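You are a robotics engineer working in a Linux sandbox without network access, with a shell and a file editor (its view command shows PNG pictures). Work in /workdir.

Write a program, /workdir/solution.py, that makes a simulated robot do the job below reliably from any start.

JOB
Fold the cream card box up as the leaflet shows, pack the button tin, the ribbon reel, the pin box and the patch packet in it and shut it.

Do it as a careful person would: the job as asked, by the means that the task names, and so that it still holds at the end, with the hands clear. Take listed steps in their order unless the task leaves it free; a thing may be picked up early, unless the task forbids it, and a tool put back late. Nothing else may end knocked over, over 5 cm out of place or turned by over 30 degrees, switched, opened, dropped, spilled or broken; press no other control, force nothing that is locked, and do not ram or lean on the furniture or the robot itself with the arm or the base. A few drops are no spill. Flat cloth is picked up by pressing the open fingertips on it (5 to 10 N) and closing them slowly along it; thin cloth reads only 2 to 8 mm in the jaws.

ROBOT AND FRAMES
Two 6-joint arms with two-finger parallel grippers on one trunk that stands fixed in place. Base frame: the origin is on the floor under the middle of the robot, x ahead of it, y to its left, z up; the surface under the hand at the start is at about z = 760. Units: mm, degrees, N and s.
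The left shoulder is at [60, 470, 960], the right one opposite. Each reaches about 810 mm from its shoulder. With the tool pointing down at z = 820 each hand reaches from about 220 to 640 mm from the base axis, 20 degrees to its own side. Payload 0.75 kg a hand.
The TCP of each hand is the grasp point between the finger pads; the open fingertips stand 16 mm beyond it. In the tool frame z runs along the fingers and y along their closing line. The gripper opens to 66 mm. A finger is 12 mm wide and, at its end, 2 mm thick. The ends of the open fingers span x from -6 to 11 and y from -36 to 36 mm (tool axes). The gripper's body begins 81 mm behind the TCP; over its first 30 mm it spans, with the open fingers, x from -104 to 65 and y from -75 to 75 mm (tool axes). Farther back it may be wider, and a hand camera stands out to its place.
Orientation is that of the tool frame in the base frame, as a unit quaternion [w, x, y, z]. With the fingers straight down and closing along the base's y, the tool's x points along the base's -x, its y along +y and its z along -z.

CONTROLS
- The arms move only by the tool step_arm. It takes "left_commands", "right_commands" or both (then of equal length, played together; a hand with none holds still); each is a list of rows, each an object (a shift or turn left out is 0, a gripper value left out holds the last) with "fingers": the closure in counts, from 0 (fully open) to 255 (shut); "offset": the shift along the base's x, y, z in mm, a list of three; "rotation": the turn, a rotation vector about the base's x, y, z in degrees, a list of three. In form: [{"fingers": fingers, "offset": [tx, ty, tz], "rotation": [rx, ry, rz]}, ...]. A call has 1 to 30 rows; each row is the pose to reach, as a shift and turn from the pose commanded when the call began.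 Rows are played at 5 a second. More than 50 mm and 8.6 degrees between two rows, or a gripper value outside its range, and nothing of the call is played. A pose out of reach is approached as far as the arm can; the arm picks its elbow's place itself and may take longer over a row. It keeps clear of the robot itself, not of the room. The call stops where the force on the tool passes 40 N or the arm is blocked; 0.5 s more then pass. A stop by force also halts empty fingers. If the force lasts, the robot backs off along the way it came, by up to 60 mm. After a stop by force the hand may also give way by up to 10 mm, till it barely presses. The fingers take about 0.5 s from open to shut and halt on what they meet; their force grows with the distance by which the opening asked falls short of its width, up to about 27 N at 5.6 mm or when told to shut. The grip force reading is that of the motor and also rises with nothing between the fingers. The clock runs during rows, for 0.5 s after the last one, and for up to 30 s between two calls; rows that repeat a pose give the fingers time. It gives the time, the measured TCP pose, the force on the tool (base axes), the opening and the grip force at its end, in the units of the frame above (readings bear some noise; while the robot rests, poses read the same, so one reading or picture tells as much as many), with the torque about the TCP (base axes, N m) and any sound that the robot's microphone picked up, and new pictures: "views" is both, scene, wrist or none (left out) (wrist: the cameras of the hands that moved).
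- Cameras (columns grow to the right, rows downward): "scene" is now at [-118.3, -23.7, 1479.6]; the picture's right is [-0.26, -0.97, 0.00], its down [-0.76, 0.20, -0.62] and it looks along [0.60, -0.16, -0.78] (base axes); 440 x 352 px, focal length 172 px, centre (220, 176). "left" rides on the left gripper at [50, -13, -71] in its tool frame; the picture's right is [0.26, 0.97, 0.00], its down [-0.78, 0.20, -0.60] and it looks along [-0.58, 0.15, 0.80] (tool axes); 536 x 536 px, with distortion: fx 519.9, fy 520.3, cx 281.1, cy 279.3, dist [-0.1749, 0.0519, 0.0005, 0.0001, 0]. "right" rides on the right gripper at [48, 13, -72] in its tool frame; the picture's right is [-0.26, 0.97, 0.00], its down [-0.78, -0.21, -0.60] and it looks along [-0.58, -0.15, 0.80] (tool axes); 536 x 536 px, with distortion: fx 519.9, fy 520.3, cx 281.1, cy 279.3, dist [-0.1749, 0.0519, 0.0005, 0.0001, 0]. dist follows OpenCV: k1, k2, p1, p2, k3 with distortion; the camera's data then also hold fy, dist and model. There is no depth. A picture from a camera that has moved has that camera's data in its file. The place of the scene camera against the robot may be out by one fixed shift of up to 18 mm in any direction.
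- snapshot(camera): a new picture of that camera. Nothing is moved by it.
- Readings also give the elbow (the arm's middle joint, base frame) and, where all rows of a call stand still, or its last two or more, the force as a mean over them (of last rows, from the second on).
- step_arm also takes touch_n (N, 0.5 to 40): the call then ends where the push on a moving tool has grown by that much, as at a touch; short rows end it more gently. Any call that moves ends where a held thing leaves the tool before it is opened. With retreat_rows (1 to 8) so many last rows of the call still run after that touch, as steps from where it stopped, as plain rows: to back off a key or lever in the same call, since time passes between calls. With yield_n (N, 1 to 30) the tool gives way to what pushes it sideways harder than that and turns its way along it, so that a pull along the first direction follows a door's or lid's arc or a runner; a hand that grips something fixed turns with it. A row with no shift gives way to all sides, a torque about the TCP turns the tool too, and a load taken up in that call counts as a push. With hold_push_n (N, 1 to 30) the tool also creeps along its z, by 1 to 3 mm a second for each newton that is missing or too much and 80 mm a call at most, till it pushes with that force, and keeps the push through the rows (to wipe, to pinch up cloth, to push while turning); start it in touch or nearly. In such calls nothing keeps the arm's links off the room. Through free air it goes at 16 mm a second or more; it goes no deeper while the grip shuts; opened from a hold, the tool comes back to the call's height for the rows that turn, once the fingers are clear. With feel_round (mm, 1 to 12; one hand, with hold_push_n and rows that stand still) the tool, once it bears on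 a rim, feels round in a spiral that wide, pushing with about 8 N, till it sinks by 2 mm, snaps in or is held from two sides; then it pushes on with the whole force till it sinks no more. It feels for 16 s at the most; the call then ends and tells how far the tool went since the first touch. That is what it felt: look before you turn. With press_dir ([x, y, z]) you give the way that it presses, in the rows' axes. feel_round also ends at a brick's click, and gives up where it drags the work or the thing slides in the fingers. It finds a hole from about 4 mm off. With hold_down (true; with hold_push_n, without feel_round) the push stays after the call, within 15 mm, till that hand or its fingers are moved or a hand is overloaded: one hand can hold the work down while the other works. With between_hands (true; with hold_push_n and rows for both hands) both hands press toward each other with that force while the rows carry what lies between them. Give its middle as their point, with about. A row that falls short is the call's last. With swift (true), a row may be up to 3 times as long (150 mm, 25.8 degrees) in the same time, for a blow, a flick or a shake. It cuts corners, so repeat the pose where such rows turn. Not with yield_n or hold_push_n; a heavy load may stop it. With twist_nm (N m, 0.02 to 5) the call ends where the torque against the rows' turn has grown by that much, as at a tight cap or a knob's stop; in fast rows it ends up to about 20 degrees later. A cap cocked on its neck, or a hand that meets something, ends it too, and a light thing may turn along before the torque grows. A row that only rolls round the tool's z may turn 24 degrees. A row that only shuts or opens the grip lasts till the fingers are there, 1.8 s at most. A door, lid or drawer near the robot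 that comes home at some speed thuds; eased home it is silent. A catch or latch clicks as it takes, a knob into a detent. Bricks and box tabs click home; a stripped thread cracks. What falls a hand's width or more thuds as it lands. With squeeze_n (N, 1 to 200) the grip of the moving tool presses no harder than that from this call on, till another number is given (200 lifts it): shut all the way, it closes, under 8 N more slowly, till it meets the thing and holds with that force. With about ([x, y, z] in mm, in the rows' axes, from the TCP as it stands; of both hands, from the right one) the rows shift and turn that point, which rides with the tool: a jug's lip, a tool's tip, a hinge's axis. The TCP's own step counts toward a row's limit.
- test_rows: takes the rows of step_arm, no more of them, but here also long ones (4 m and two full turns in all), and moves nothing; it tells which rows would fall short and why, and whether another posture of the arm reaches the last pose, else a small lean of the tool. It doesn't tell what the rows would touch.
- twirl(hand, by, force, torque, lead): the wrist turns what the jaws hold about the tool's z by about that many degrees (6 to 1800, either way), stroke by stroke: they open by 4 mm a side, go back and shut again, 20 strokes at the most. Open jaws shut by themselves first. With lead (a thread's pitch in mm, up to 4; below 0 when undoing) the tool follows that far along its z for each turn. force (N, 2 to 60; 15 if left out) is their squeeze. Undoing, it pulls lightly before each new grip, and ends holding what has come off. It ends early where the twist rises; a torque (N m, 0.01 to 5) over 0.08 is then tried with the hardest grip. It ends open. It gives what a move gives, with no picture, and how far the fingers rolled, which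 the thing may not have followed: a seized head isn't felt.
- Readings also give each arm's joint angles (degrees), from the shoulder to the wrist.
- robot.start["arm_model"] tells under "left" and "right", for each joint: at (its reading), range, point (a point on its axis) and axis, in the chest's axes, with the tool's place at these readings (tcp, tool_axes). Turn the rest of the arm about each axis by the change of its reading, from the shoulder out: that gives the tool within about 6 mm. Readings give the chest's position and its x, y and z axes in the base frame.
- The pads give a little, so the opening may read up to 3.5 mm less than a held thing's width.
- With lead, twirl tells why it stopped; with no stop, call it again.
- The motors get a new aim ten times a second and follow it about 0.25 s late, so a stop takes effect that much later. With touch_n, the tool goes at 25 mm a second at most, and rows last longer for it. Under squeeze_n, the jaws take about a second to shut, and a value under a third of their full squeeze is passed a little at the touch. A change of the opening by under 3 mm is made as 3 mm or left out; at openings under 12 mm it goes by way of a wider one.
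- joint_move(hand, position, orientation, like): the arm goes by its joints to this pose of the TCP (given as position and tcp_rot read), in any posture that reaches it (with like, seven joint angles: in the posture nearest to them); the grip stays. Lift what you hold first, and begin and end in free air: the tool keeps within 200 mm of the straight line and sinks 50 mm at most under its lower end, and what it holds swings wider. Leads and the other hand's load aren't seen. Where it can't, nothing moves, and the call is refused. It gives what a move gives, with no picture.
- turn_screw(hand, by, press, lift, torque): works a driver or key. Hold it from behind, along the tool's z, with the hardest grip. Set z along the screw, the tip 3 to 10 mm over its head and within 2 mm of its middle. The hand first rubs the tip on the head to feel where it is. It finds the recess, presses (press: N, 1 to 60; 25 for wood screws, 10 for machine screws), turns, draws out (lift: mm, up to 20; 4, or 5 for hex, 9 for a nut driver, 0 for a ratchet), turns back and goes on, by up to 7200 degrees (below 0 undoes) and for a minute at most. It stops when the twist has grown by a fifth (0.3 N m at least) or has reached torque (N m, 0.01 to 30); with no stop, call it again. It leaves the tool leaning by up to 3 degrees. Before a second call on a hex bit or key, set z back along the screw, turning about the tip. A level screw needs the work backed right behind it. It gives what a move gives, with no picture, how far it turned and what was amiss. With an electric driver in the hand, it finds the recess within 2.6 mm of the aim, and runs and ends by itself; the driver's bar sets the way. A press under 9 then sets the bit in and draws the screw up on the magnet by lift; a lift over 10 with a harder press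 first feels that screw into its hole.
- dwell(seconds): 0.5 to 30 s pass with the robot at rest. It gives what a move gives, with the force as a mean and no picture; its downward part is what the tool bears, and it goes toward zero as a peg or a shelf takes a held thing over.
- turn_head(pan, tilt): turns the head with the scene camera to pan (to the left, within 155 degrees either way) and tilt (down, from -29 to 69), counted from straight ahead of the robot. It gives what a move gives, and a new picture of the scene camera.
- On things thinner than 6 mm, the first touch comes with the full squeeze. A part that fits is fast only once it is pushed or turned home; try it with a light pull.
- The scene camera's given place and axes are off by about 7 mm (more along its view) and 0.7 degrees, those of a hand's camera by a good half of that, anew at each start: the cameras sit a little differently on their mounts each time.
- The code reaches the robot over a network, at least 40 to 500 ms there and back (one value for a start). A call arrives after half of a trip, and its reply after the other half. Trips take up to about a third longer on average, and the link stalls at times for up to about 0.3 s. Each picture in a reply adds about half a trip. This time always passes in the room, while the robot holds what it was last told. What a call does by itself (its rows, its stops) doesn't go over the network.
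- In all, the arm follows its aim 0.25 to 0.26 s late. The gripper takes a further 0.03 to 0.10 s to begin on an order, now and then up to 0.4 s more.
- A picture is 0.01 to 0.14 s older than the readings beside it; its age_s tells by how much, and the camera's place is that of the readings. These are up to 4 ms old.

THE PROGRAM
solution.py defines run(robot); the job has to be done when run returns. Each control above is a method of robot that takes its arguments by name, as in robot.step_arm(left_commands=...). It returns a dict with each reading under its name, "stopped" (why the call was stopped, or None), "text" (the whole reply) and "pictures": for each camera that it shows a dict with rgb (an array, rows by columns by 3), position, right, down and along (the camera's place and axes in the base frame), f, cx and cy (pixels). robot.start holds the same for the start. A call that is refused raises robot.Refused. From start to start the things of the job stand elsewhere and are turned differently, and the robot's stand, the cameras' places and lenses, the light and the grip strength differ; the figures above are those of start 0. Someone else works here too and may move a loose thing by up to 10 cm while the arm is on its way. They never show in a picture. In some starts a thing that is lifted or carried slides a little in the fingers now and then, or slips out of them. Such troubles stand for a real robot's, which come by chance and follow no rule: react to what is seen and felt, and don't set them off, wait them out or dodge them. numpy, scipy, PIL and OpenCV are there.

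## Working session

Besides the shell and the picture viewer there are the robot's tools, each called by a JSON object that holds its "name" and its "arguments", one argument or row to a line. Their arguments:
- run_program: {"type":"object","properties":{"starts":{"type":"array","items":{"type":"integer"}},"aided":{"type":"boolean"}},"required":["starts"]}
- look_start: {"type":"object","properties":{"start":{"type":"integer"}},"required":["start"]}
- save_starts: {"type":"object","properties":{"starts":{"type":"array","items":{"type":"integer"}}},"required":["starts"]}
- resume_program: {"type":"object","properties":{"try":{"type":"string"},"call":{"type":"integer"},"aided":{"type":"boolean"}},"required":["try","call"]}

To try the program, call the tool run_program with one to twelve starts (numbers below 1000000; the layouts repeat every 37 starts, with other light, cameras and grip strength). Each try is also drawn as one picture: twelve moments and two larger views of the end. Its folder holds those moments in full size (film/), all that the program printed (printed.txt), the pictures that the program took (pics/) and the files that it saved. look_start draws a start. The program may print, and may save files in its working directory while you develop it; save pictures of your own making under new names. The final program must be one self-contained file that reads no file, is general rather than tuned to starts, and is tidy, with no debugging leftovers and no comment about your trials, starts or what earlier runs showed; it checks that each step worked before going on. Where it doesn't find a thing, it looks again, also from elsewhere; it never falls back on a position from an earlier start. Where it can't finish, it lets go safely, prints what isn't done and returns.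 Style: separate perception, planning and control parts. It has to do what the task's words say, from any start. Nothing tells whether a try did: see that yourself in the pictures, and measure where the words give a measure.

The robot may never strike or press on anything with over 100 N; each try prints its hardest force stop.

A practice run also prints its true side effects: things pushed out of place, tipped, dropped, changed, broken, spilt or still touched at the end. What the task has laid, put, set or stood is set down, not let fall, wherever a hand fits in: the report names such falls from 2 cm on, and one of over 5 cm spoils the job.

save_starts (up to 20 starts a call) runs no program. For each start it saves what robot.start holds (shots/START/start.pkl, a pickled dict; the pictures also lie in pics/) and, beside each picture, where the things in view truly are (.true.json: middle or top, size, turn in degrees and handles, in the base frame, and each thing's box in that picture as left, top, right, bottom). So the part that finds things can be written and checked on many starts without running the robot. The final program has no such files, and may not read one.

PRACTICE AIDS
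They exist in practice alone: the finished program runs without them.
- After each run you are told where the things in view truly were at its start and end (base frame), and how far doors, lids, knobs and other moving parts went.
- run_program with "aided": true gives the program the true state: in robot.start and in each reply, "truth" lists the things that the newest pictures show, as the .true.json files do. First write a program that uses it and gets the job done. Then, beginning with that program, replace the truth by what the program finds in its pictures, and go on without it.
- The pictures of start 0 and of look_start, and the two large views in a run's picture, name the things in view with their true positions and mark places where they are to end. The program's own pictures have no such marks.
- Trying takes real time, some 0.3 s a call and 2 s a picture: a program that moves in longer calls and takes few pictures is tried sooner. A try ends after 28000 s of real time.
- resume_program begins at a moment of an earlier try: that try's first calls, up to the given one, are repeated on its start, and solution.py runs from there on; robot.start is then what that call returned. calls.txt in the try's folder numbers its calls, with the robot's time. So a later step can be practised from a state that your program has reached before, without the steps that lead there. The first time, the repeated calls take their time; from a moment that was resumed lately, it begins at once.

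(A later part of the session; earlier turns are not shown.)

```bash
cd /workdir; cmp solution.py dev/plain_108.py && echo same; cat src/[a-e]_*.py | cmp - dev/plain_108.py && echo src_same; wc -l solution.py src/*.py; ls
```

```text
same
src_same
  2304 solution.py
   394 src/a_geometry.py
   513 src/b_perception.py
   459 src/c_planning.py
   459 src/d_control.py
   479 src/e_job.py
  4608 total
__pycache__
dev
pics
runs
shots
solution.py
src
src_106
start0
v
```

```bash
cd /workdir; cat src/e_job.py
```

```text
# ======================================================================================
# The job
# ======================================================================================

class Job:
    """The steps of the job.  Each looks, plans, acts, and looks again to see that it worked."""

    def __init__(self, robot):
        self.link = Link(robot)
        self.room = Room()
        self.right, self.left = Hand(self.link, 'right', self.room), Hand(self.link, 'left', self.room)
        self.box = self.tray = self.things = None
        self.scene_fix = np.eye(4)  # what the scene camera's given pose is out by
        self.station_x = self.station = None  # where the box is worked on
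        self.tried = []  # tool poses in which a hand has set out to take a thing

    def steps(self):
        return [('find the box and the tray', self.find_work),
                ('fold the sides up', self.fold_sides),
                ('fold the ears in', self.fold_ears),
                ('crease the inner wall', self.crease_hem),
                ('crease the front wall', self.crease_front),
                ('tuck the front wall in', self.tuck_front),
                ('crease the flap and the wings', self.crease_lid),
                ('raise the back wall and the lid', self.raise_lid),
                ('pack the things', self.pack),
                ('shut the box', self.shut)]

    def do(self, step):
        """Runs a step.  If it goes wrong, frees the hands, looks anew and takes it up once more."""
        try:
            step()
        except SETBACKS as reason:
            print('Starting a step again: %s.' % reason)
            self.finish()
            self.room.fence_y = np.inf
            if self.station_x is not None:
                self.survey(self.right)
            step()

    # ---- looking

    def scene(self):
        view = View(self.link.picture('scene'))
        view.pose = self.scene_fix @ view.pose
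        return view

    def survey(self, hand, x=0.0, y=0.0, panels=(), or_else=(), judge=Fit.merit, least=0.0, find=find_box):
        """Updates the box from the hand's camera, which looks at the place (x, y) of it and must see the panels.

        or_else lists other states that the box may be in; the one whose fit the judge rates highest is taken.
        Where less than the share least of the edges agree, the hand looks from elsewhere, and asks a little less.
        A panel that shows faintly counts as seen once its angle comes out the same from several sides.
        """
        tried, unseen, doubtful = [], None, [name for name in panels if self.box.doubt.get(name, 0) > 5]
        aslant = ((0, -15), (0, 25), 15) if hand is self.left else ()  # the box is far for the left arm
        for distance in (310, 380, 330, 420, 350, 400):
            options = viewpoints(hand.arm, self.room, self.box.point(x, y, 10), [distance], *aslant)
            options = [(T, q) for T, q in options if all(abs(q - old).max() > 35 for old in tried)] or options
            if not options:
                continue
            T, q = min(options, key=lambda option: np.linalg.norm(option[1] - hand.q)
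                       + view_cost(self.box, option[0] @ hand.arm.mount(), doubtful))
            tried.append(q)
            hand.travel(T, None if hand.gap == 0 and hand.opening() > 15 else OPEN, hold=1)
            view = hand.look()
            fit = max((find(view, box) for box in (self.box, *or_else)), key=judge)
            if fit.sound() and fit.agreement()[0] > least - 0.04 * len(tried):
                unseen = [name for name in doubtful if not (fit.shows(name) or len(tried) > 2 and fit.confirms(name))]
                self.box = fit.result()
                self.box.doubt.update(dict.fromkeys(unseen, 15.0))
                if not unseen:
                    return
        if unseen is None:
            raise Unfinished('the box is not seen as it should be')

    def calibrate(self, hand, targets, box_known):
        """Learns how the hand truly lies from pictures of the blank."""
        views = []
        for count in (10, 7):
            for T in calibration_tour(hand.arm, self.room, self.box, targets, hand.q, count):
                hand.travel(T, OPEN, hold=2)
                views.append(hand.look())
            self.box, agreeing = calibrate_arm(hand.arm, views, self.box, box_known)
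            if agreeing >= 7:
                hand.arm.calibrated = True
                return
        raise Unfinished('the %s hand\'s camera does not make out the blank' % hand.side)

    def park(self, hand):
        side = 1 if hand.side == 'left' else -1
        T = pose(rot('z', -30 * side) @ DOWN, (340, 330 * side if side > 0 else -520, 1040))
        if apart(hand.aim(), T)[0] > 5:
            hand.travel(T, OPEN)

    def alone(self, hand):
        """The hand, once the other one is out of its way."""
        self.park(self.left if hand is self.right else self.right)
        return hand

    # ---- steps

    def find_work(self):
        view = View(self.link.reply['pictures']['scene'])
        blank, tray = find_blank(view), find_tray(view)
        if blank.agreement()[0] < 0.6 or tray is None:
            self.park(self.left)
            self.link.call('turn_head', pan=-15, tilt=52)
            view = self.scene()
            blank, tray = find_blank(view), find_tray(view)
        if blank.agreement()[0] < 0.5 or tray is None:
            raise Unfinished('they are not in sight')
        self.box = blank.box()
        self.room.leaflet_x = max(self.room.leaflet_x, self.box.pose[0, 3] + 155)
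        self.park(self.left)
        self.calibrate(self.right, ((0, 60), (0, -40), (0, -170)), box_known=False)
        self.scene_fix = self.box.pose @ inv(blank.box().pose)
        view.pose = self.scene_fix @ view.pose
        self.tray, places = find_tray(view) or tray
        self.things = {name: Thing(name, (*places[name], place_of(self.tray)[2])) for name in THINGS}

        # The table reaches at least as near as what lies on it, and the box's floor has to stay on the table.
        nearest = min(self.tray_corners()[:, 0].min(), *(self.box.point(-147, y, 0)[0] for y in (146, -146)))
        self.station_x = float(np.clip(nearest + 110, 388, 410))

    def tray_corners(self):
        return apply(self.tray, [(x, y, 0) for x in (-95, 95) for y in (-95, 95)])

    def shift_box(self, x, y, yaw, within=8.0, look_at=(0, 0)):
        """Brings the box to a place, by a way that keeps off the leaflet and the tray."""
        for _ in range(4):
            here = place_of(self.box.pose)
            if np.hypot(*(here[:2] - (x, y))) < within and abs(here[2] - yaw) < within / 3:
                return
            corner = (min(x, here[0]), min(y, here[1]), yaw)
            side, path = plan_shift(self.right.arm, self.box, [corner, (x, y, yaw)])
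            if drag(self.right, path):
                self.box.pose = on_table(x, y, yaw)
                self.box.expect(side, (self.box.angles[side] + max(84.0, self.box.angles[side])) / 2, 5.0)
            self.survey(self.right, *look_at)
        raise Unfinished('the box does not go where it is drawn')

    def crease(self, name, goal, enough, look_at, strokes=12):
        """Bends a crease toward the goal, stroke by stroke, until it stays at enough, or near it and gives no more."""
        self.survey(self.right, *look_at)
        start = -np.inf
        for _ in range(strokes):
            angle = self.box.angles[name]
            if angle >= enough or enough - 6 < angle < start + 2:
                return
            if self.station is not None:
                cramped = Crease(self.box, name).at(0, OPEN, 8)[0, 3] < NEAREST_X
                self.shift_box(*self.station, within=7 if cramped else 16, look_at=look_at)
            start = max(0.0, self.box.angles[name])
            reached = bend(self.right, plan_crease(self.right.arm, self.box, name), start, goal)
            self.box.expect(name, max(start, rest_angle(reached)), 15.0)
            for far in beyond(name)[1:]:
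                if 'ear' in far and reached > 125:  # the flat wall beside it may have pressed it back
                    self.box.expect(far, -18 if reached > 155 else self.box.angles[far], 12.0)
            self.survey(self.right, *look_at, panels=[name])
        if self.box.angles[name] < enough - 8:
            raise Unfinished('the %s springs back' % name.rstrip('+-'))

    def fold_sides(self):
        """A side that is up is a handle, by which the blank is drawn to where the other one is well reached."""
        first = 1 if Crease(self.box, 'side-').at(0, OPEN, 8)[0, 3] < NEAREST_X else -1
        self.crease(signed('side', first), 162, 76, (50 * first, 20))
        self.station = (self.station_x, min(-245.0, self.tray_corners()[:, 1].min() - 230), 0.0)
        self.shift_box(*self.station, look_at=(0, 60))
        if not self.left.arm.calibrated:
            self.park(self.right)
            self.calibrate(self.left, ((0, 90), (0, 170)), box_known=True)
            self.park(self.left)
        self.crease(signed('side', -first), 162, 76, (-50 * first, 20))

    def fold_ears(self):
        for sx, sy in ((1, -1), (1, 1), (-1, 1), (-1, -1)):
            name, side = signed('front ear' if sy > 0 else 'back ear', sx), signed('side', sx)
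            for _ in range(3):
                if self.box.angles[name] < 62:
                    self.shift_box(*self.station, within=20)
                    sweep_ear(self.right, plan_ear(self.right.arm, self.box, sx, sy))
                    self.box.expect(name, 72, 14.0)
                    self.box.expect(side, min(self.box.angles[side], 74), 6.0)
                    self.survey(self.right, 40 * sx, 50 * sy, panels=[name])
            if self.box.angles[name] < 62:
                raise Unfinished('an ear springs back')

    def crease_hem(self):
        self.crease('inner', 165, 82, (0, 110))

    def crease_front(self):
        self.room.height = 125.0
        self.crease('front', 84, 32, (0, 80), strokes=6)

    def tuck_front(self):
        self.station = (self.station_x, min(-238.0, self.tray_corners()[:, 1].min() - 105), 0.0)
        for _ in range(3):
            if self.box.angles['front'] > 78:
                return
            if self.box.angles['front'] < 30:
                self.crease_front()
            self.shift_box(*self.station, look_at=(0, 60))
            for sx in (1, -1):
                if self.box.angles[signed('side', sx)] < 80:  # a pinch stands it up again
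                    drag(self.right, plan_shift(self.right.arm, self.box, [place_of(self.box.pose)], [sx])[1])
                    self.box.expect(signed('side', sx), 84, 6.0)
                    self.survey(self.right, 0, 60)
            inward, tuck = -self.box.pose[:3, 1], plan_tuck(self.box)
            lift, lay = plan_wall(self.left.arm, self.box, [T for T, _ in tuck[::3]])
            anchor = tip_pose(self.box.facing(np.eye(3)), self.box.point(30, -30, CARD))
            self.right.travel(self.right.over(anchor), OPEN)
            self.right.stand(anchor, 20)
            raise_wall(self.left, lift, lay, inward)
            self.right.rise()
            swing_down(self.right, tuck)
            clicked = press_top(self.left, plan_press(self.left.arm, self.box, tuck[-1][0], self.left.q),
                                self.right, inward)
            self.park(self.left)
            sprung = self.box.but({'side+': 82, 'side-': 82, 'front ear+': 80, 'front ear-': 80, 'inner': 80}, 6.0)
            sprung.expect('front', 40, 15.0)
            self.box, mistrust = self.box.but(TUCKED), 0.0 if clicked else 0.12
            self.survey(self.right, 0, 40, or_else=[sprung],
                        judge=lambda fit: fit.agreement()[0] - mistrust * (fit.prior.angles['front'] > 78))
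        if self.box.angles['front'] <= 78:
            raise Unfinished('its tabs do not stay in their slots')

    def crease_lid(self):
        self.room.height = 88.0
        self.crease('flap', 104, 45, (0, -270))
        self.crease('wing+', 176, 94, (40, -230))
        self.crease('wing-', 176, 94, (-40, -230))

    def pinch_back_ears(self):
        """Takes the back ears out of the back wall's way."""
        for sx in (1, -1):
            name = signed('back ear', sx)
            for _ in range(3):
                if self.box.angles[name] < 86:
                    pinch_corner(self.right, plan_corner(self.right.arm, self.box, sx))
                    self.box.expect(name, 90, 7.0)
                    self.survey(self.right, 30 * sx, -110, panels=[name])

    def raise_lid(self):
        self.station = (self.station_x, min(-215.0, self.tray_corners()[:, 1].min() - 110), -4.0)
        for _ in range(3):
            self.shift_box(*self.station)
            self.survey(self.alone(self.left), -30, 30)
            if grip_card(self.left, plan_anchor(self.left.arm, self.box, 35)[-1], 90):
                self.left.press(17)
                self.room.fence_y = self.box.pose[1, 3] - 20
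                self.survey(self.right, 0, -130)
                self.pinch_back_ears()
                path = plan_raise(self.right.arm, self.box)
                if grip_card(self.right, path[0]):
                    self.right.follow(path[1:-2], 10, hold=8)
                    self.right.follow(path[-2:], 10)
                    self.box.expect('back', 22, 10.0)
                    self.box.expect('lid', 4, 5.5)
                    self.box.expect('flap', self.box.angles['flap'], 5.0)
                let_go(self.right)
            let_go(self.left, 90)
            self.room.height, self.room.fence_y = 160.0, np.inf
            self.survey(self.alone(self.right), 0, -60, panels=['back'])
            if self.box.closure() > 19:
                return
        raise Unfinished('the lid does not stay up')

    def note_things(self, view):
        """Updates the things that show in a picture, and gives their names."""
        seen = [thing for thing in (find_thing(view, name) for name in THINGS) if thing]
        self.things.update({thing.name: thing for thing in seen})
        return [thing.name for thing in seen]

    def likely_places(self, name):
        """Where to look for a thing: its last place, where the scene camera sees its colour, and round about."""
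        last = self.things[name].place[:2]
        yield from (last, last)
        self.park(self.alone(self.right))
        yield from colour_peaks(self.scene(), name, (430, -80), 400)
        yield from [self.box.point(0, y, 0)[:2] for y in (0, 140, -140)] + [self.tray[:2, 3]]
        yield from [last + 110 * heading(angle) for angle in range(0, 360, 60)]

    def locate(self, name):
        tried = []
        for place in self.likely_places(name):
            hand = self.left if place[1] > 60 else self.right
            options = viewpoints(hand.arm, self.room, np.r_[place, SHELF], (280, 340), pitches=(20, 35))
            options = [(T, q) for T, q in options if all(abs(q - old).max() > 50 for old in tried)] or options
            if options:
                T, q = min(options, key=lambda option: np.linalg.norm(option[1] - hand.q))
                tried = [q]
                self.alone(hand).travel(T, OPEN, hold=1)
                if name in self.note_things(hand.look()):
                    return
        raise Unfinished('the %s is nowhere to be seen' % name)

    def packed(self, name):
        x, y, _ = apply(inv(self.box.pose), self.things[name].outline()).T
        return abs(x).max() < 82 and y.min() > -84 and y.max() < 68

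    def obstacles(self, name):
        """Points that the fingers must keep off while they handle a thing."""
        edge = np.linspace(-92, 92, 30)
        rim = [point for t in edge for s in (-92, 92) for point in ((t, s, 12), (s, t, 12))]
        others = [thing.outline() for other, thing in self.things.items() if other != name]
        return np.vstack([self.box.rim(), apply(self.tray, rim)] + others)

    def plan_move(self, name):
        """The hand, hold and place for a thing: into the box, or else to where the right hand reaches it."""
        thing, obstacles = self.things[name], self.obstacles(name)
        others = [other for other in self.things.values() if other is not thing]
        plan = plan_packing(self.right.arm, self.box, thing, others, obstacles, self.tried)
        if plan:
            return (self.right, *plan)
        for hand in (self.left, self.right):
            plan = plan_relay(hand.arm, self.right.arm, thing, obstacles, self.tried, self.station_x - 70)
            if plan:
                return (hand, *plan)
        raise Unfinished('no hand gets hold of the %s' % name)

    def move_thing(self, name):
        hand, hold, laid = self.plan_move(name)
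        planned = self.things[name]
        self.tried.append(hold.on(planned))
        over = above(hold.on(planned), hold.LIFT)
        facing = over @ shift(30, 0, 0)
        self.alone(hand).travel(facing if hand.arm.ease(facing) > 0 else over, OPEN, hold=2)
        if name not in self.note_things(hand.look()):
            return
        thing = self.things[name]
        thing.place[2] = planned.place[2] + (0 if thing.round else wrap(thing.place[2] - planned.place[2], 180))
        if thing.size == planned.size and max(apart(thing.pose(), planned.pose())) < 14 and take(hand, hold, thing):
            self.things[name] = laid
            if not put(hand, hold, laid):
                self.things[name] = thing
                put(hand, hold, thing)
                hand.follow([], gap=hold.narrow, hold=3)
        hand.follow([hand.toward(hand.over(hand.aim()))], 18)

    def pack(self):
        for _ in range(16):
            loose = [name for name in THINGS if not self.packed(name)]
            if not loose:
                self.survey(self.alone(self.right))
                for name in set(THINGS) - set(self.note_things(self.right.look())):
                    self.locate(name)
                if all(self.packed(name) for name in THINGS):
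                    return
                continue
            name = min(loose, key=lambda other: np.hypot(*(self.things[other].place[:2] - SHOULDER['right'][:2])))
            self.locate(name)
            if not self.packed(name):
                self.move_thing(name)
                if self.packed(name):
                    self.locate(name)
                    self.survey(self.alone(self.right))
        raise Unfinished('they do not all stay in the box')

    def swing_lid(self):
        """The left hand holds the box down while the right one brings the lid over, till the wings go in."""
        left, right = self.left, self.right
        self.shift_box(*self.station, within=10)
        self.survey(self.alone(left), -30, 30)
        anchor = plan_anchor(left.arm, self.box, 53)[-1]
        left.travel(above(anchor, 45), 0.0)
        left.servo([above(anchor, 7)], 6, tries=2)
        left.follow([anchor], 2)
        left.press(15)
        self.room.fence_y = self.box.pose[1, 3] - 20
        self.survey(right, 0, -130)
        self.room.fence_y = np.inf
        (start, gap), back = behind(self.box, self.box.closure(), 12), -42 * self.box.pose[:3, 1]
        right.travel(shift(*back + (0, 0, 150)) @ start, gap)
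        right.follow([shift(*back + (0, 0, 20)) @ start, start], 10)
        right.follow([behind(self.box, angle) for angle in np.linspace(self.box.closure() + 5, 130, 13)], 8)
        left.follow([above(anchor, 10)], 2)
        let_go(left, 90)
        right.servo([behind(self.box, angle) for angle in (137, 144, 151, 158)], 6, tries=1)
        right.follow([brace(self.box, 158, wide=True)], 5, squeeze_n=27)

    def lid_follows(self, held, may_stay=True):
        """The right hand gives the lid room to rise.  It stays down only if the flap has gone in."""
        self.right.servo([brace(held, 158)], 2, within=0.8, limit=15)
        risen = [self.box.but({'back': 89.5}).but({'lid': lid}, 3.0).but({'flap': flap}, 5.0)
                 for lid in (67, 58) for flap in ((50, 64) if may_stay else (50,))]
        down = [self.box.but({'back': 87.5}).but({'lid': lid}, 3.0).but({'flap': 90}, 5.0)
                for lid in ((85, 91) if may_stay else ())]
        self.box = risen[0]
        self.survey(self.left, -20, 50, or_else=risen[1:] + down, least=0.62, find=find_held_box)
        return self.box.angles['lid'] < 77

    def lead_flap(self, held, depth):
        """The left hand bends the flap, and the right one lowers the lid.

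        The flap's spring is what keeps the box shut, so it is bent no farther than it takes to pass the front wall.
        """
        left, right, inward = self.left, self.right, -held.pose[:3, 1]
        path = plan_flap(left.arm, self.box, depth)
        left.travel(drawn_back(path[0], 60), 0.0)
        left.servo(path[:1], 8, within=1.5, tries=2)
        left.servo(path[1:-1], 3, within=1.5, limit=14, tries=2, push=4 * inward)
        right.servo([], limit=15)
        left.servo(path[-1:], 2, within=1.0, limit=16, push=4 * inward)
        for closure in (162, 166, 171):
            if right.force()[2] < 23:
                right.servo([brace(held, closure)], 2, within=1.0, limit=17, tries=4)
                left.servo([], within=1.0, limit=14, tries=1 if closure < 170 else 0, push=4 * inward)
        left.ease_off()
        left.relax()
        left.follow([shift(*-25 * inward + (0, 0, 12)) @ left.aim()], 4)
        let_go(left)
        right.relax()

    def leave_lid(self, held):
        """The right hand draws off to the rear, out of the way of a lid that might spring up."""
        inward = -held.pose[:3, 1]
        clear, gap = brace(held, 160, wide=True)
        self.right.follow([(clear, gap)], 3)
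        self.room.height = 225.0
        self.right.follow([shift(*30 * inward + (0, 0, 35)) @ clear, shift(*110 * inward + (0, 0, 90)) @ clear], 10)
        self.right.rise()

    def survey_lid(self):
        self.survey(self.alone(self.right), 0, 30, least=0.64, find=find_shut_box)

    def press_lid(self):
        T, gap = across(self.box, 0, (40, 54), (88, 54))
        self.room.height = 110.0
        self.right.travel(self.right.over(T), gap)
        self.right.servo([above(T, 8)], 8, tries=1)
        self.right.servo([T], 2, limit=10, tries=2)
        self.right.relax()
        self.right.rise()

    def tuck_flap(self):
        self.swing_lid()
        held = Box(self.box.pose)  # as the right hand has seen it
        self.box.pose = held.pose @ shift(0, 4, 0)  # which draws it forward a little
        self.lid_follows(held, may_stay=False)
        for depth in (6, 9, 3, 6, 12):
            self.lead_flap(held, depth)
            if not self.lid_follows(held):
                break
        self.leave_lid(held)

    def shut(self):
        if self.box.closure() < 155:
            self.tuck_flap()
        self.survey_lid()
        for _ in range(4):
            if 155 < self.box.closure() < 178:
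                self.press_lid()
                self.survey_lid()
        if self.box.closure() < 175:
            raise Unfinished('the lid does not stay down')

    def finish(self):
        """Lets go of whatever a hand holds or presses on, and takes both hands clear."""
        for move, hand in itertools.product((release, self.park), (self.right, self.left)):
            try:
                move(hand)
            except SETBACKS as reason:
                print('The %s hand stays where it is: %s.' % (hand.side, reason))


def run(robot):
    job = Job(robot)
    steps = job.steps()
    try:
        while steps:
            job.do(steps[0][1])
            steps.pop(0)
    except SETBACKS as reason:
        print('Not done: %s (%s).' % ('; '.join(text for text, _ in steps), reason))
    finally:
        job.finish()
```

```bash
cd /workdir; cat src/d_control.py
```

```text
# ======================================================================================
# Control
# ======================================================================================

class Link:
    """The robot, and its newest reply."""

    def __init__(self, robot):
        self.robot = robot
        self.reply = robot.start
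        self.clicks = 0
        self.hands = []

    def call(self, control, **arguments):
        try:
            reply = getattr(self.robot, control)(**arguments)
        except self.robot.Refused as reason:
            raise Unfinished('the robot refuses a call: %s' % reason) from reason
        if 'left_position' in reply:
            self.reply = reply
        self.clicks += sum(line.count('click') for line in re.findall('heard.*', reply['text']))
        return reply

    def picture(self, camera):
        return self.call('snapshot', camera=camera)['pictures'][camera]


class Hand:
    """Moves one soft arm along true poses: its orders allow for sag, friction and the push that is wanted."""

    def __init__(self, link, side, room):
        self.link, self.side, self.room, self.arm = link, side, room, Arm(side)
        self.q = self.joints()  # what the arm is meant to be at
        self.gap = OPEN
        self.push = np.zeros(3)
        self.slack = np.zeros(6)  # at which end of its friction each joint stands
        self.bias = np.zeros(6)
        self.ordered = forward(side, self.q - SAG * weight_torques(joint_frames(side, self.q)))
        self.in_step = False  # whether the robot's commanded pose is known to be self.ordered
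        link.hands.append(self)

    def reading(self, name):
        return self.link.reply[self.side + '_' + name]

    def read_pose(self):
        w, x, y, z = self.reading('tcp_rot')
        return pose(Rotation.from_quat((x, y, z, w)).as_matrix(), self.reading('position'))

    def joints(self):
        return inverse(self.side, self.read_pose())

    def now(self):
        return self.arm.tool(self.joints())

    def aim(self):
        return self.arm.tool(self.q)

    def opening(self):
        return self.reading('finger_gap')

    def force(self):
        return np.array(self.link.reply.get(self.side + '_mean force', self.reading('wrist_force')))

    def tipping(self):
        """The torque on the hand about the point between its fingertips."""
        return self.reading('moment') - np.cross(self.now()[:3, :3] @ TIP, self.force()) / 1000

    def error(self):
        return apply(self.now(), TIP) - apply(self.aim(), TIP)

    def order(self, q):
        """The pose to command so that the joints come to q and the fingertips push with self.push."""
        chain = joint_frames(self.side, q)
        weight, load = weight_torques(chain), torques(chain, apply(chain[-1], TIP), self.push)
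        loaded = 1.7 * np.clip(load / 4, -1, 1)
        self.slack = np.clip(self.slack + 5 * (q - self.q) + np.clip(0.15 * load, -0.4, 0.4),
                             np.maximum(loaded, 0) - 1, np.minimum(loaded, 0) + 1)
        self.q = q
        friction = np.array([0.18, 0.2 + 0.085 * abs(weight[1]), 0.33, 0.2, 0.23, 0.15])
        return forward(self.side, q - SAG * weight + COMPLIANCE * load + self.slack * friction + self.bias)

    def row(self, T, gap):
        return {'offset': (T[:3, 3] - self.ordered[:3, 3]).tolist(),
                'rotation': rotvec(T[:3, :3] @ self.ordered[:3, :3].T).tolist(),
                'fingers': float(np.clip((65.9 - gap) / 0.2595, 0, 255)) if gap > 0 else 255.0}

    def send(self, orders, **options):
        """Plays (pose, gap) orders, while another hand keeps up its push.  Tells whether they ran to their end."""
        while orders:
            distance, angle = apart(self.ordered, orders[0][0])
            steps = int(max(distance / 45, angle / 8)) + 1
            orders = [(blend(self.ordered, orders[0][0], k / steps), orders[0][1]) for k in range(1, steps)] + orders
            played = {self: orders[:30]}
            played.update({other: [(other.order(other.q), other.gap)] * len(played[self])
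                           for other in self.link.hands if other is not self and other.push.any()})
            reply = self.link.call('step_arm', **options, **{
                hand.side + '_commands': [hand.row(*order) for order in rows] for hand, rows in played.items()})
            done = len(played[self])
            if 'out of reach' in reply['text']:
                self.in_step = False
            for hand, rows in played.items():
                hand.ordered = rows[-1][0]
            if reply['stopped']:  # a stop sets the commanded pose of both hands to the measured one
                for hand in self.link.hands:
                    hand.ordered, hand.in_step = hand.read_pose(), False
            if reply['stopped'] and 'held thing left' not in reply['stopped']:
                for hand in self.link.hands:
                    hand.q, hand.push, hand.slack, hand.bias = hand.joints(), np.zeros(3), np.zeros(6), np.zeros(6)
                return False
            if reply['stopped']:
                done = int(re.search(r'row (\d+)', reply['stopped']).group(1)) - 1
            orders = orders[done:]
        return True

    def follow(self, path, speed=6.0, gap=None, hold=0, push=(0, 0, 0), **options):
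        """Goes along poses, or (pose, gap) pairs, at speed mm a row, and stays for hold more rows."""
        if gap is not None:
            self.gap = gap
        waypoints, start = [], self.aim()
        for item in path:
            T, end_gap = item if isinstance(item, tuple) else (item, self.gap)
            distance, angle = apart(start, T)
            steps = int(max(distance / speed, angle / min(7.0, 0.6 * speed))) + 1
            waypoints += [(self.arm.joints(blend(start, T, t)), self.gap + t * (end_gap - self.gap))
                          for t in np.arange(1, steps + 1) / steps]
            start, self.gap = T, end_gap
        if any(q is None for q, _ in waypoints):
            raise Unfinished('a pose is out of the %s hand\'s reach' % self.side)
        waypoints += [(waypoints[-1][0] if waypoints else self.q, self.gap)] * hold
        orders = []
        for q, row_gap in waypoints:
            self.push = self.push + np.clip(np.asarray(push, float) - self.push, -3, (3, 3, 6))
            orders.append((self.order(q), row_gap))
        return self.send(orders, **options)

    def travel(self, T, gap=None, hold=0):
        """A free move along a line in joint space, kept from dipping and from swinging out to the leaflet."""
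        start, end = self.q, self.arm.joints(T)
        if end is None:
            raise Unfinished('a pose is out of the %s hand\'s reach' % self.side)
        floor = min(self.aim()[2, 3], T[2, 3])
        allowed = max(self.room.overreach(self.aim()), self.room.overreach(T))
        path, previous = [self.aim()], self.aim()
        for t in np.linspace(0, 1, int(abs(end - start).max() / 2) + 2)[1:]:
            plain = self.arm.tool(start + t * (end - start))
            raised = shift(min(0.0, allowed - self.room.overreach(plain)), 0, max(0.0, floor - plain[2, 3])) @ plain
            here = raised if self.arm.joints(raised) is not None else plain
            distance, angle = apart(path[-1], here)
            if distance > 34 or angle > 6.9:
                path.append(previous)
            previous = here
        if not self.follow(path[1:] + [T], 35, gap, hold):
            raise Unfinished('the %s hand met something on its way' % self.side)
        self.get_in_step()

    def get_in_step(self):
        """After a stop the commanded pose is uncertain; in free air it can be set anew."""
        if not self.in_step or np.linalg.norm(self.error()) > 10:
            T = self.order(self.q)
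            x, y, z, w = Rotation.from_matrix(T[:3, :3]).as_quat().tolist()
            self.link.call('joint_move', hand=self.side, position=T[:3, 3].tolist(), orientation=[w, x, y, z],
                           like=self.reading('joint angles'))
            self.ordered, self.in_step = T, True

    def servo(self, path, speed=3.0, within=1.2, tries=3, limit=28.0, gap=None, hold=0, **options):
        """Follows a path, then leans into what error is left.  Tells whether the hand got there."""
        self.follow(path, speed, gap, hold, **options)
        for _ in range(tries):
            error = np.linalg.norm(self.error())
            if error < within or np.linalg.norm(self.force()) > limit:
                break
            self.bias = self.bias + (self.q - self.joints()) * min(1.0, 5 / error)
            self.follow([], hold=1, **options)
        return np.linalg.norm(self.error()) < 2 * within

    def relax(self):
        """Takes the leaning back."""
        orders, steps = [], int(abs(self.bias).max() / 0.4) + 1
        if self.bias.any():
            for self.bias in np.linspace(self.bias, np.zeros(6), steps + 1)[1:]:
                orders.append((self.order(self.q), self.gap))
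        self.send(orders)

    def trimmed(self, force):
        """The push to ask for next, so that the hand comes to press down with this force."""
        return np.array([*self.push[:2], np.clip(self.push[2] - 0.6 * (force - self.force()[2]), -force - 15, 0)])

    def press(self, force, within=3.0, aside=(0, 0)):
        push = (*aside, min(self.push[2], max(-0.7 * force, self.force()[2] - force - 2)))
        for _ in range(5):
            self.follow([], hold=max(2, int(abs(push[2] - self.push[2]) / 3) + 1), push=push)
            if abs(self.force()[2] - force) < within:
                break
            push = self.trimmed(force)

    def ease_off(self, force=0.0):
        self.follow([], hold=int(np.ceil(max(abs(self.push[:2]).max() / 3, (-self.push[2] - force) / 6, 0))),
                    push=(0, 0, -force))

    def stand(self, T, force, gap=OPEN):
        """Sets the fingertips down from above at the pose T, and presses."""
        self.servo([(above(T, 7), gap)], 10, within=1.0, tries=2)
        self.follow([T], 2)
        self.press(force)

    def over(self, T):
        """The pose straight above T at which the fingertips are clear."""
        return above(T, max(0.0, TABLE + self.room.height - apply(T, TIP)[2]))

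    def toward(self, T):
        """The farthest pose on the way to T that the arm reaches."""
        steps = [blend(self.aim(), T, t) for t in np.linspace(1, 0, 11)]
        return next((step for step in steps if self.arm.ease(step) > -3), steps[-1])

    def rise(self):
        """Lets the push go and draws the hand straight up."""
        self.ease_off(min(12.0, -self.push[2]))
        self.follow([self.toward(above(self.aim(), 7))], 3)
        self.bias = np.zeros(6)
        self.follow([self.toward(self.over(self.aim()))], 18)
        self.get_in_step()

    def look(self):
        picture = self.link.picture(self.side)
        view = View(picture, self.now() @ self.arm.mount())
        view.joints = self.joints()
        view.mask_fingers(self.arm.mount(), self.opening(), 7 if self.arm.calibrated else 32)
        return view


def outer_bears(hand, crease):
    """Whether the outer fingertip of a hand that stands at a crease takes a good part of its push."""
    return hand.tipping() @ crease.axis > -0.15


def level(hand, crease, depth, tilt):
    """Tilts a hand that stands on both fingertips till the outer one is just off the table.  Gives the tilt."""
    while tilt < -1.3 and outer_bears(hand, crease):
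        tilt += 0.4
        hand.follow([crease.at(tilt, OPEN, depth)], hold=1, push=hand.push)
    return tilt


def catch_edge(hand, crease, start, depth, tilt):
    """Closes the outer finger on the panel's edge.  Gives how much farther in than planned the inner one stands."""
    gap = crease.gap(start, depth, tilt)
    hand.follow([(crease.at(tilt, gap + 2, depth), gap + 2)], 1.5, push=hand.push, squeeze_n=9)
    hand.follow([crease.at(tilt, gap, depth)], 5, gap=gap - 13, hold=3, push=hand.push)
    for _ in range(4 if start < 5 and depth > 7 else 0):  # down the cut face, as low as the table lets it
        if not outer_bears(hand, crease) and hand.force()[2] < 28:
            tilt -= 0.3
            hand.follow([crease.at(tilt, gap, depth)], hold=1, push=hand.push)
    for raised in np.arange(tilt + 0.7, -0.6, 0.7):  # gently, while the fingertip may be caught on the table
        hand.follow([crease.at(raised, gap, depth)], hold=2, push=hand.push,
                    squeeze_n=9 if outer_bears(hand, crease) else crease.squeeze(start))
    return hand.opening() - gap + 1


def get_footing(hand, crease, start, force):
    """Stands the inner fingertip by the crease and catches the edge.  Gives the depth and its surplus, or None."""
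    depth = wanted = crease.depth(start)
    nearest, farthest = crease.footing if start < 8 else (-np.inf, np.inf)
    first_tilt = -3.1 if start < 12 else 0.0
    hand.travel(hand.over(crease.at(0, OPEN, depth - crease.detour)), OPEN)
    if crease.detour:
        hand.follow([crease.at(first_tilt, OPEN, depth - crease.detour, 8)], 10)
    for _ in range(3):
        hand.stand(crease.at(first_tilt, OPEN, depth), force)
        surplus = catch_edge(hand, crease, start, depth, level(hand, crease, depth, first_tilt)) if start < 32 else 0.0
        if hand.push.any() and nearest < depth + surplus < farthest:
            return depth, float(np.clip(surplus, -6, 4))
        stood, gap = crease.depth_of(hand.now(), hand.opening()), hand.opening() + 4
        hand.follow([(crease.at(0, gap, stood), gap)], 2, hand.opening(), push=hand.push)
        hand.ease_off(8)
        hand.follow([above(hand.aim(), 8)], 3)
        if surplus < -9:  # the edge is not where it was seen
            break
        depth = wanted + np.clip(stood - depth - surplus, -5, 5)
    return None


def bend(hand, crease, start, goal):
    """One stroke.  Gives the angle that the panel got to, which may be less than planned."""
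    force = 25 if start < 5 else 23 if crease.depth(start) < 16 else 19
    footing = get_footing(hand, crease, start, force)
    if footing is None:
        hand.rise()
        return start
    depth, surplus = footing
    reached, tilt, gap = start, 0.0, crease.gap(start, depth, 0)
    rows = ([(start, 1.5, gap + surplus)] if start < 12 else []) + crease.stroke(start, goal, depth + surplus)
    for part in np.array_split(rows, (len(rows) + 3) // 4) if rows else []:
        riding = start < 32 and part[0][0] - part[0][1] < 38
        path = [(crease.at(t, g - 1, depth), g - (np.interp(a - t, (14, 26), (11, 5)) if riding else 1))
                for a, t, g in part]
        angle, tilt, gap = part[-1]
        pace = 8 if not riding else 3 if start < 5 and angle < 25 else 6
        ran = hand.follow(path, pace, path[0][1] if riding else None,
                          push=hand.trimmed(force if angle < 140 else force + 4),
                          squeeze_n=crease.squeeze(start) if riding else 25)
        if not ran or hand.error()[2] > 4.5 or (riding and hand.opening() < gap - 9):  # jammed, or slipped off
            break
        reached = angle

    hand.ease_off(8)  # opening the tilted jaws drives the inner fingertip down
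    gap = min(OPEN, hand.opening() + 6)
    hand.follow([(crease.at(tilt, gap, depth), gap)], 2, hand.opening(), push=hand.push)
    hand.follow([(crease.at(t, OPEN, depth), OPEN) for t in (min(tilt, 25), 0)], 5, push=hand.push)
    hand.rise()
    return reached


def sweep_ear(hand, rows):
    hand.travel(hand.over(rows[0][0]), OPEN)
    hand.stand(rows[0][0], 23)
    if all(hand.follow([row], 7, push=hand.trimmed(23), squeeze_n=12) for row in rows[1:9]):
        hand.follow([rows[9][0]], gap=0, hold=3, push=hand.push)
        hand.follow(rows[7:3:-1], 4, gap=12, push=(0, 0, -14))
    hand.follow([], gap=62.0, hold=2)
    hand.rise()


def drag(hand, path):
    """Takes the box by a wall and draws it over the table.  Tells whether the jaws held the card."""
    hand.travel(hand.over(path[0]), 34.0)
    hand.follow(path[:1], 9)
    hand.follow([], gap=0, hold=6, squeeze_n=25)
    held = hand.reading('grasp_force') > 10 and hand.opening() < 8
    if held:
        hand.servo(path[1:], 7, within=2.0, tries=2)
        hand.relax()
    hand.follow([], gap=34.0, hold=3)
    hand.rise()
    return held


def raise_wall(hand, lift, lay, inward):
    """Stands the front wall up and lays the inner wall over the ears, as far as it goes with ease."""
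    hand.travel(drawn_back(lift[0][0], 95), OPEN)
    hand.servo(lift[:1], 10, within=2.0, tries=1)
    hand.servo(lift[1:], 4, within=2.0, limit=14, push=3 * inward)
    for step in lay:
        hand.servo([step], within=2.0, limit=14, tries=2, squeeze_n=16)
        if hand.force()[2] > 16 or hand.reading('grasp_force') > 8:
            break


def swing_down(hand, path):
    hand.follow([(hand.over(path[0][0]), path[0][1])], 15)
    hand.servo(path[:1], 8, tries=2)
    for step in path[1:]:
        hand.servo([step], within=2.5, limit=24, tries=2, squeeze_n=20)


def press_top(presser, press, holder, inward):
    """Presses on the top of the front wall while the other hand's jaws work the tabs over their slots.

    Tells whether they were heard to click.
    """
    clicks = presser.link.clicks
    presser.relax()
    presser.follow([drawn_back(presser.aim(), 70)], 8)
    presser.travel(press[0], 0.0)
    presser.servo(press[1:2], 5, tries=2)
    presser.follow(press[2:], 2)
    for force in (26, 29, 31, 33, 34):
        holder.follow([], gap=13.0, hold=2)
        if presser.link.clicks >= clicks + 2:
            break
        presser.press(force, within=2.0, aside=0.4 * force * inward[:2])
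        holder.follow([], gap=0.0, hold=5, squeeze_n=20)
    holder.follow([], gap=34.0, hold=2)
    holder.relax()
    holder.rise()
    presser.rise()
    return presser.link.clicks > clicks


def pinch_corner(hand, rows):
    hand.travel(hand.over(rows[0][0]), OPEN)
    hand.servo(rows[:1], 10, within=2.0, tries=1)
    hand.follow(rows[1:4], 5, squeeze_n=25)
    hand.follow(rows[4:], 3, hold=3)
    hand.follow(rows[3:0:-1], 6)
    hand.rise()


def grip_card(hand, T, approach=70):
    """Comes along the fingers to a wall or flap and shuts the jaws on it.  Tells whether they hold card."""
    hand.travel(drawn_back(T, approach), 36.0)
    hand.servo([T], 8, within=1.5, tries=2)
    hand.follow([], gap=0.0, hold=6, squeeze_n=27)
    return hand.reading('grasp_force') > 10 and hand.opening() < 8


def let_go(hand, length=70):
    """Takes the push back, opens the jaws and draws them off along the fingers."""
    hand.ease_off()
    hand.relax()
    hand.follow([], gap=36.0 if hand.reading('grasp_force') > 5 and hand.opening() > 1 else None, hold=3)
    hand.follow([drawn_back(hand.aim(), length)], 10)
    hand.get_in_step()


def lower(hand, T):
    """Goes straight down to a pose, stage by stage.  Tells whether the way was free."""
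    for height in (46, 26, 6):
        if hand.aim()[2, 3] > T[2, 3] + height:
            hand.follow([above(T, height)], 7)
            if hand.error()[2] > 12:
                return False
    hand.servo([], within=1.0, tries=2, limit=14)
    hand.follow([T], 2, hold=1)
    return hand.error()[2] < 12


def holding(hand, hold):
    return abs(hand.opening() - hold.width + 1) < 5 and hand.reading('grasp_force') > 3


def take(hand, hold, thing):
    """Grips a thing from above and lifts it.  Tells whether it came along."""
    T = hold.on(thing)
    hand.servo([(above(T, 50), hold.wide)], 10, tries=1)
    if lower(hand, T):
        hand.follow([], gap=0.0, hold=8, squeeze_n=14)
    if not holding(hand, hold):
        hand.follow([], gap=hold.wide, hold=3)
    hand.relax()
    hand.follow([above(T, 8)], 3)
    hand.follow([above(T, hold.LIFT)], 10)
    return hand.gap == 0 and holding(hand, hold)


def put(hand, hold, thing):
    """Carries a held thing to its place and sets it down.  Tells whether the hand is rid of it."""
    T = hold.on(thing)
    hand.travel(above(T, hold.LIFT))
    hand.servo([], within=1.5, tries=2)
    if holding(hand, hold) and (lower(hand, T) or not holding(hand, hold)):
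        hand.follow([above(T, -1.5)], 2, hold=1)
        hand.follow([], gap=hold.narrow, hold=3)
        hand.follow([above(T, 26)], 5)
    hand.relax()
    hand.follow([above(T, hold.LIFT)], 10)
    return hand.gap > 0 or not holding(hand, hold)


def release(hand):
    """Takes the push back, sets down what the jaws carry, loosens them and rises."""
    hand.ease_off()
    hand.relax()
    if hand.gap == 0 and hand.opening() > 15:
        lower(hand, above(hand.aim(), SHELF + 5 - apply(hand.aim(), TIP)[2]))
    if hand.reading('grasp_force') > 3 and hand.opening() > 1:
        hand.follow([], gap=min(OPEN, hand.opening() + 12), hold=3)
    hand.rise()
```

```bash
cd /workdir; grep -n "^def \|^class " src/c_planning.py; sed -n '/^def plan_tuck/,/^def plan_anchor/p' src/c_planning.py; sed -n '/^def plan_wall/,/^def plan_tuck/p' src/c_planning.py | head -80; cat dev/b.sh; cat dev/x1.py | head -60; ls dev runs | head -150
```

```text
12:class Room:
30:def viewpoint(arm, R, target, distance):
36:def viewpoints(arm, room, target, distances, pitches=(0, 20), rolls=(0,), turn=30):
46:def slant_cost(box, name, camera):
56:def view_cost(box, camera, panels):
62:def calibration_tour(arm, room, box, targets, q, count):
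88:def easiest(arm, options, path_of, cost=lambda option: 0.0):
97:class Crease:
186:def plan_crease(arm, box, name):
192:def plan_ear(arm, box, sx, sy):
211:def plan_shift(arm, box, places, sides=(-1, 1)):
227:def across(box, x, rear, front, turn=0.0, lean=0.0):
234:def section(name, y, out=0.0, **angles):
239:def on_hem(slope, radius):
244:def lowest(path):
249:def clearance(A, B):
257:def plan_wall(arm, box, others):
284:def plan_press(arm, box, other, q):
298:def plan_tuck(box):
304:def plan_corner(arm, box, sx):
321:def plan_anchor(arm, box, height):
332:def plan_raise(arm, box):
346:def finger_room(T, gap, points):
355:class Hold:
376:def holds(arm, thing, obstacles, tried=()):
385:def spacing(thing, obstacles):
390:def plan_packing(arm, box, thing, others, obstacles, tried):
408:def plan_relay(giver, taker, thing, obstacles, tried, nearest_x):
426:def behind(box, total, out=0.0):
435:def brace(box, total, wide=False):
443:def plan_flap(arm, box, depth):
def plan_tuck(box):
    """For the right hand, astride the front wall: the inner fingertip swings the inner wall down to it."""
    points = [on_hem(-5, 40) + (0, 12)] + [on_hem(slope, 41) for slope in (5, 20, 35, 50, 62, 74)] + [(83, 19)]
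    return [across(box, 58, (y, z), (np.interp(z, (25, 50), (94, 101)), z), 0, 12) for y, z in points]


def plan_corner(arm, box, sx):
    """Poses and gaps in which the jaws, astride a back ear and its side, pinch the ear well in."""
    spans = (((-27, -30), (27, 8)), ((-33, -8), (24, 20)), ((-32, 10), (14, 27)),
             ((-25, 23), (4, 31)), ((-16, 30), (1.5, 33)), ((-10, 32), (1.5, 33)))

    def path(turn):
        rows = []
        for span in spans:
            inner, outer = [np.array([sx * (96.5 + out), forward - 88.4, 28]) for out, forward in span]
            R = box.facing(rot('z', bearing(outer - inner) + turn))
            rows.append((tip_pose(R, box.point(*(inner + outer) / 2)), min(OPEN, np.linalg.norm(outer - inner))))
        return rows

    return easiest(arm, (path(90), path(-90)), lambda rows: [T for T, _ in rows],
                   lambda rows: 0.02 * abs(arm.joints(rows[2][0])[5]))


def plan_anchor(arm, box, height):
def plan_wall(arm, box, others):
    """For the left hand, from the front: raising the wall, and laying the inner wall over."""
    def paths(option):
        tilt, lean, turn = option
        start = box.angles['front'] - 18
        points = [section('front', 91.5 + np.interp(angle, (55, 90), (36, 46)), front=angle)
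                  for angle in np.linspace(start, 90, 8)]
        points = [(y, max(z, 11.0)) for y, z in points]
        lift = [across(box, -62, point + OPEN * heading(132), point, turn, lean)
                for point in np.array([(points[0][0] + 28, points[0][1])] + points)]
        lay = []
        for slope, radius in ((-20, 30), (-5, 30), (8, 30), (20, 30), (30, 29), (42, 25), (52, 24)):
            point, down = on_hem(slope, radius), np.interp(slope, (-15, 25), (48, tilt))
            lay.append(across(box, -62, point, (94, point[1] - (94 - point[0]) * np.tan(np.radians(down))), turn, lean))
        return lift, lay

    def poses(option):
        return [T for path in paths(option) for T, _ in path]

    def cost(option):
        near = min(clearance(A, B) for A in poses(option)[-4::3] for B in others)
        return (0.1 * (abs(option[1]) + option[0]) + 0.2 * abs(wrap(option[2], 180))
                + max(0.0, 34 - lowest(poses(option))) + 0.5 * max(0.0, 12 - near))

    return paths(easiest(arm, itertools.product((32, 39, 46), (0, 10, -10), (0, 180, 168, -168)), poses, cost))


def plan_press(arm, box, other, q):
    """For the left hand: its shut fingers come down aslant across the top of the front wall."""
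    def path(option):
        tilt, yaw, turn = option
        R = box.facing(rot('z', yaw) @ rot('x', -tilt) @ rot('z', turn))
        return [tip_pose(R, box.point(-50, 79, z)) for z in (90, 64, 56)]

    def cost(option):
        return (max(0.0, 34 - lowest(path(option))) + 0.5 * max(0.0, 30 - clearance(path(option)[-1], other))
                + 0.02 * abs(arm.joints(path(option)[0]) - q).max())

    return path(easiest(arm, itertools.product((40, 48), (30, 45), range(-180, 180, 30)), path, cost))


def plan_tuck(box):
#!/bin/bash
cd /workdir; cat src/[a-e]_*.py dev/shim.py "$@" > solution.py; python3 -m py_compile solution.py
# experiment: the first drag with the wall leaned outward, so that the far edge is lifted
OPT['before']='fold_ears'
_plan_shift=plan_shift
def plan_shift(arm,box,places,sides=(-1,1)):
    side,path=_plan_shift(arm,box,places,sides)
    if min(box.angles['side+'],box.angles['side-'])>30 or np.linalg.norm(path[-1][:3,3]-path[0][:3,3])<40: return side,path
    sx=1 if side[-1]=='+' else -1
    P=[place_of(box.pose),*places]
    up=[on_table(*P[0])@inv(on_table(*places[0]))@path[1],*path[1:]]
    H=[on_table(*p)@shift(0,0,3)@turn_about('y',(sx*96.5,0,0),sx*HEEL)@inv(on_table(*p))@T for p,T in zip(P,up)]
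    return side,[path[0],*H,path[-1]]
HEEL=16
def drag(hand, path):
    hand.travel(hand.over(path[0]), 34.0)
    hand.follow(path[:1], 9)
    hand.follow([], gap=0, hold=6, squeeze_n=25)
    held = hand.reading('grasp_force') > 10 and hand.opening() < 8
    if held:
        for T in path[1:]:
            hand.servo([T], 7, within=2.0, tries=2)
            note(hand,'drag',cams=('scene','right')); log('    box z',TRUE['z'],'tilt',TRUE['tilt'])
        hand.relax()
    hand.follow([], gap=34.0, hold=3)
    hand.rise()
    return held
dev:
006_start19.pkl
006_start21.pkl
S.py
an1.py
an2.py
b.sh
cache_395_300_1001.pkl
cal1.py
cal2.py
calL19.pkl
ck
control.py
core.py
devtools.py
e1.py
e10.py
e11.py
e12.py
e13.py
e14.py
e15.py
e16.py
e17.py
e18.py
e19.py
e2.py
e20.py
e21.py
e22.py
e23.py
e24.py
e25.py
e26.py
e27.py
e3.py
e4.py
e5.py
e6.py
e7.py
e8.py
e9.py
ed.py
ev.py
ev2.py
ev2_h.pkl
ev2_new.pkl
ev2_old.pkl
ev3.py
ev3_jobs.pkl
ev4.py
ev5.py
ev5_jobs.pkl
ev6.py
ev7.py
ev8.py
fing.py
fold.py
fold_old.py
fs.py
hinges.py
lay.py
lib.py
lid.py
lidprint.py
m.py
mo.py
p1.py
p2.py
plain_106.py
plain_108.py
pm.py
r.py
reach.py
rect.py
rect0.py
rect1.py
resume.txt
sc.py
sc2.py
shim.py
t.py
t1.py
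t10.py
t11.py
t12.py
t2.py
t23.py
t24.py
t25.py
t3.py
t30.py
t31.py
t32.py
t4.py
t5.py
t6.py
t7.py
t8.py
t9.py
top.py
tt.py
tt_new.pkl
tt_old.pkl
vision.py
vt.py
x1.py
x2.py

runs:
002_start1
004_start19
005_start19
006_start19
006_start21
007_start21
008_start19
009_start19
009_start21
010_start19
011_start19
012_start19
013_start19
014_start19
015_start19
016_start19
017_start19
018_start19
019_start19
020_start19
021_start19
022_start19
023_start19
024_start19
025_start19
026_start19
027_start19
028_start19
029_start19
030_start19
031_start19
032_start19
033_start19
034_start19
035_start19
036_start19
037_start19
038_start19
039_start19
040_start19
```

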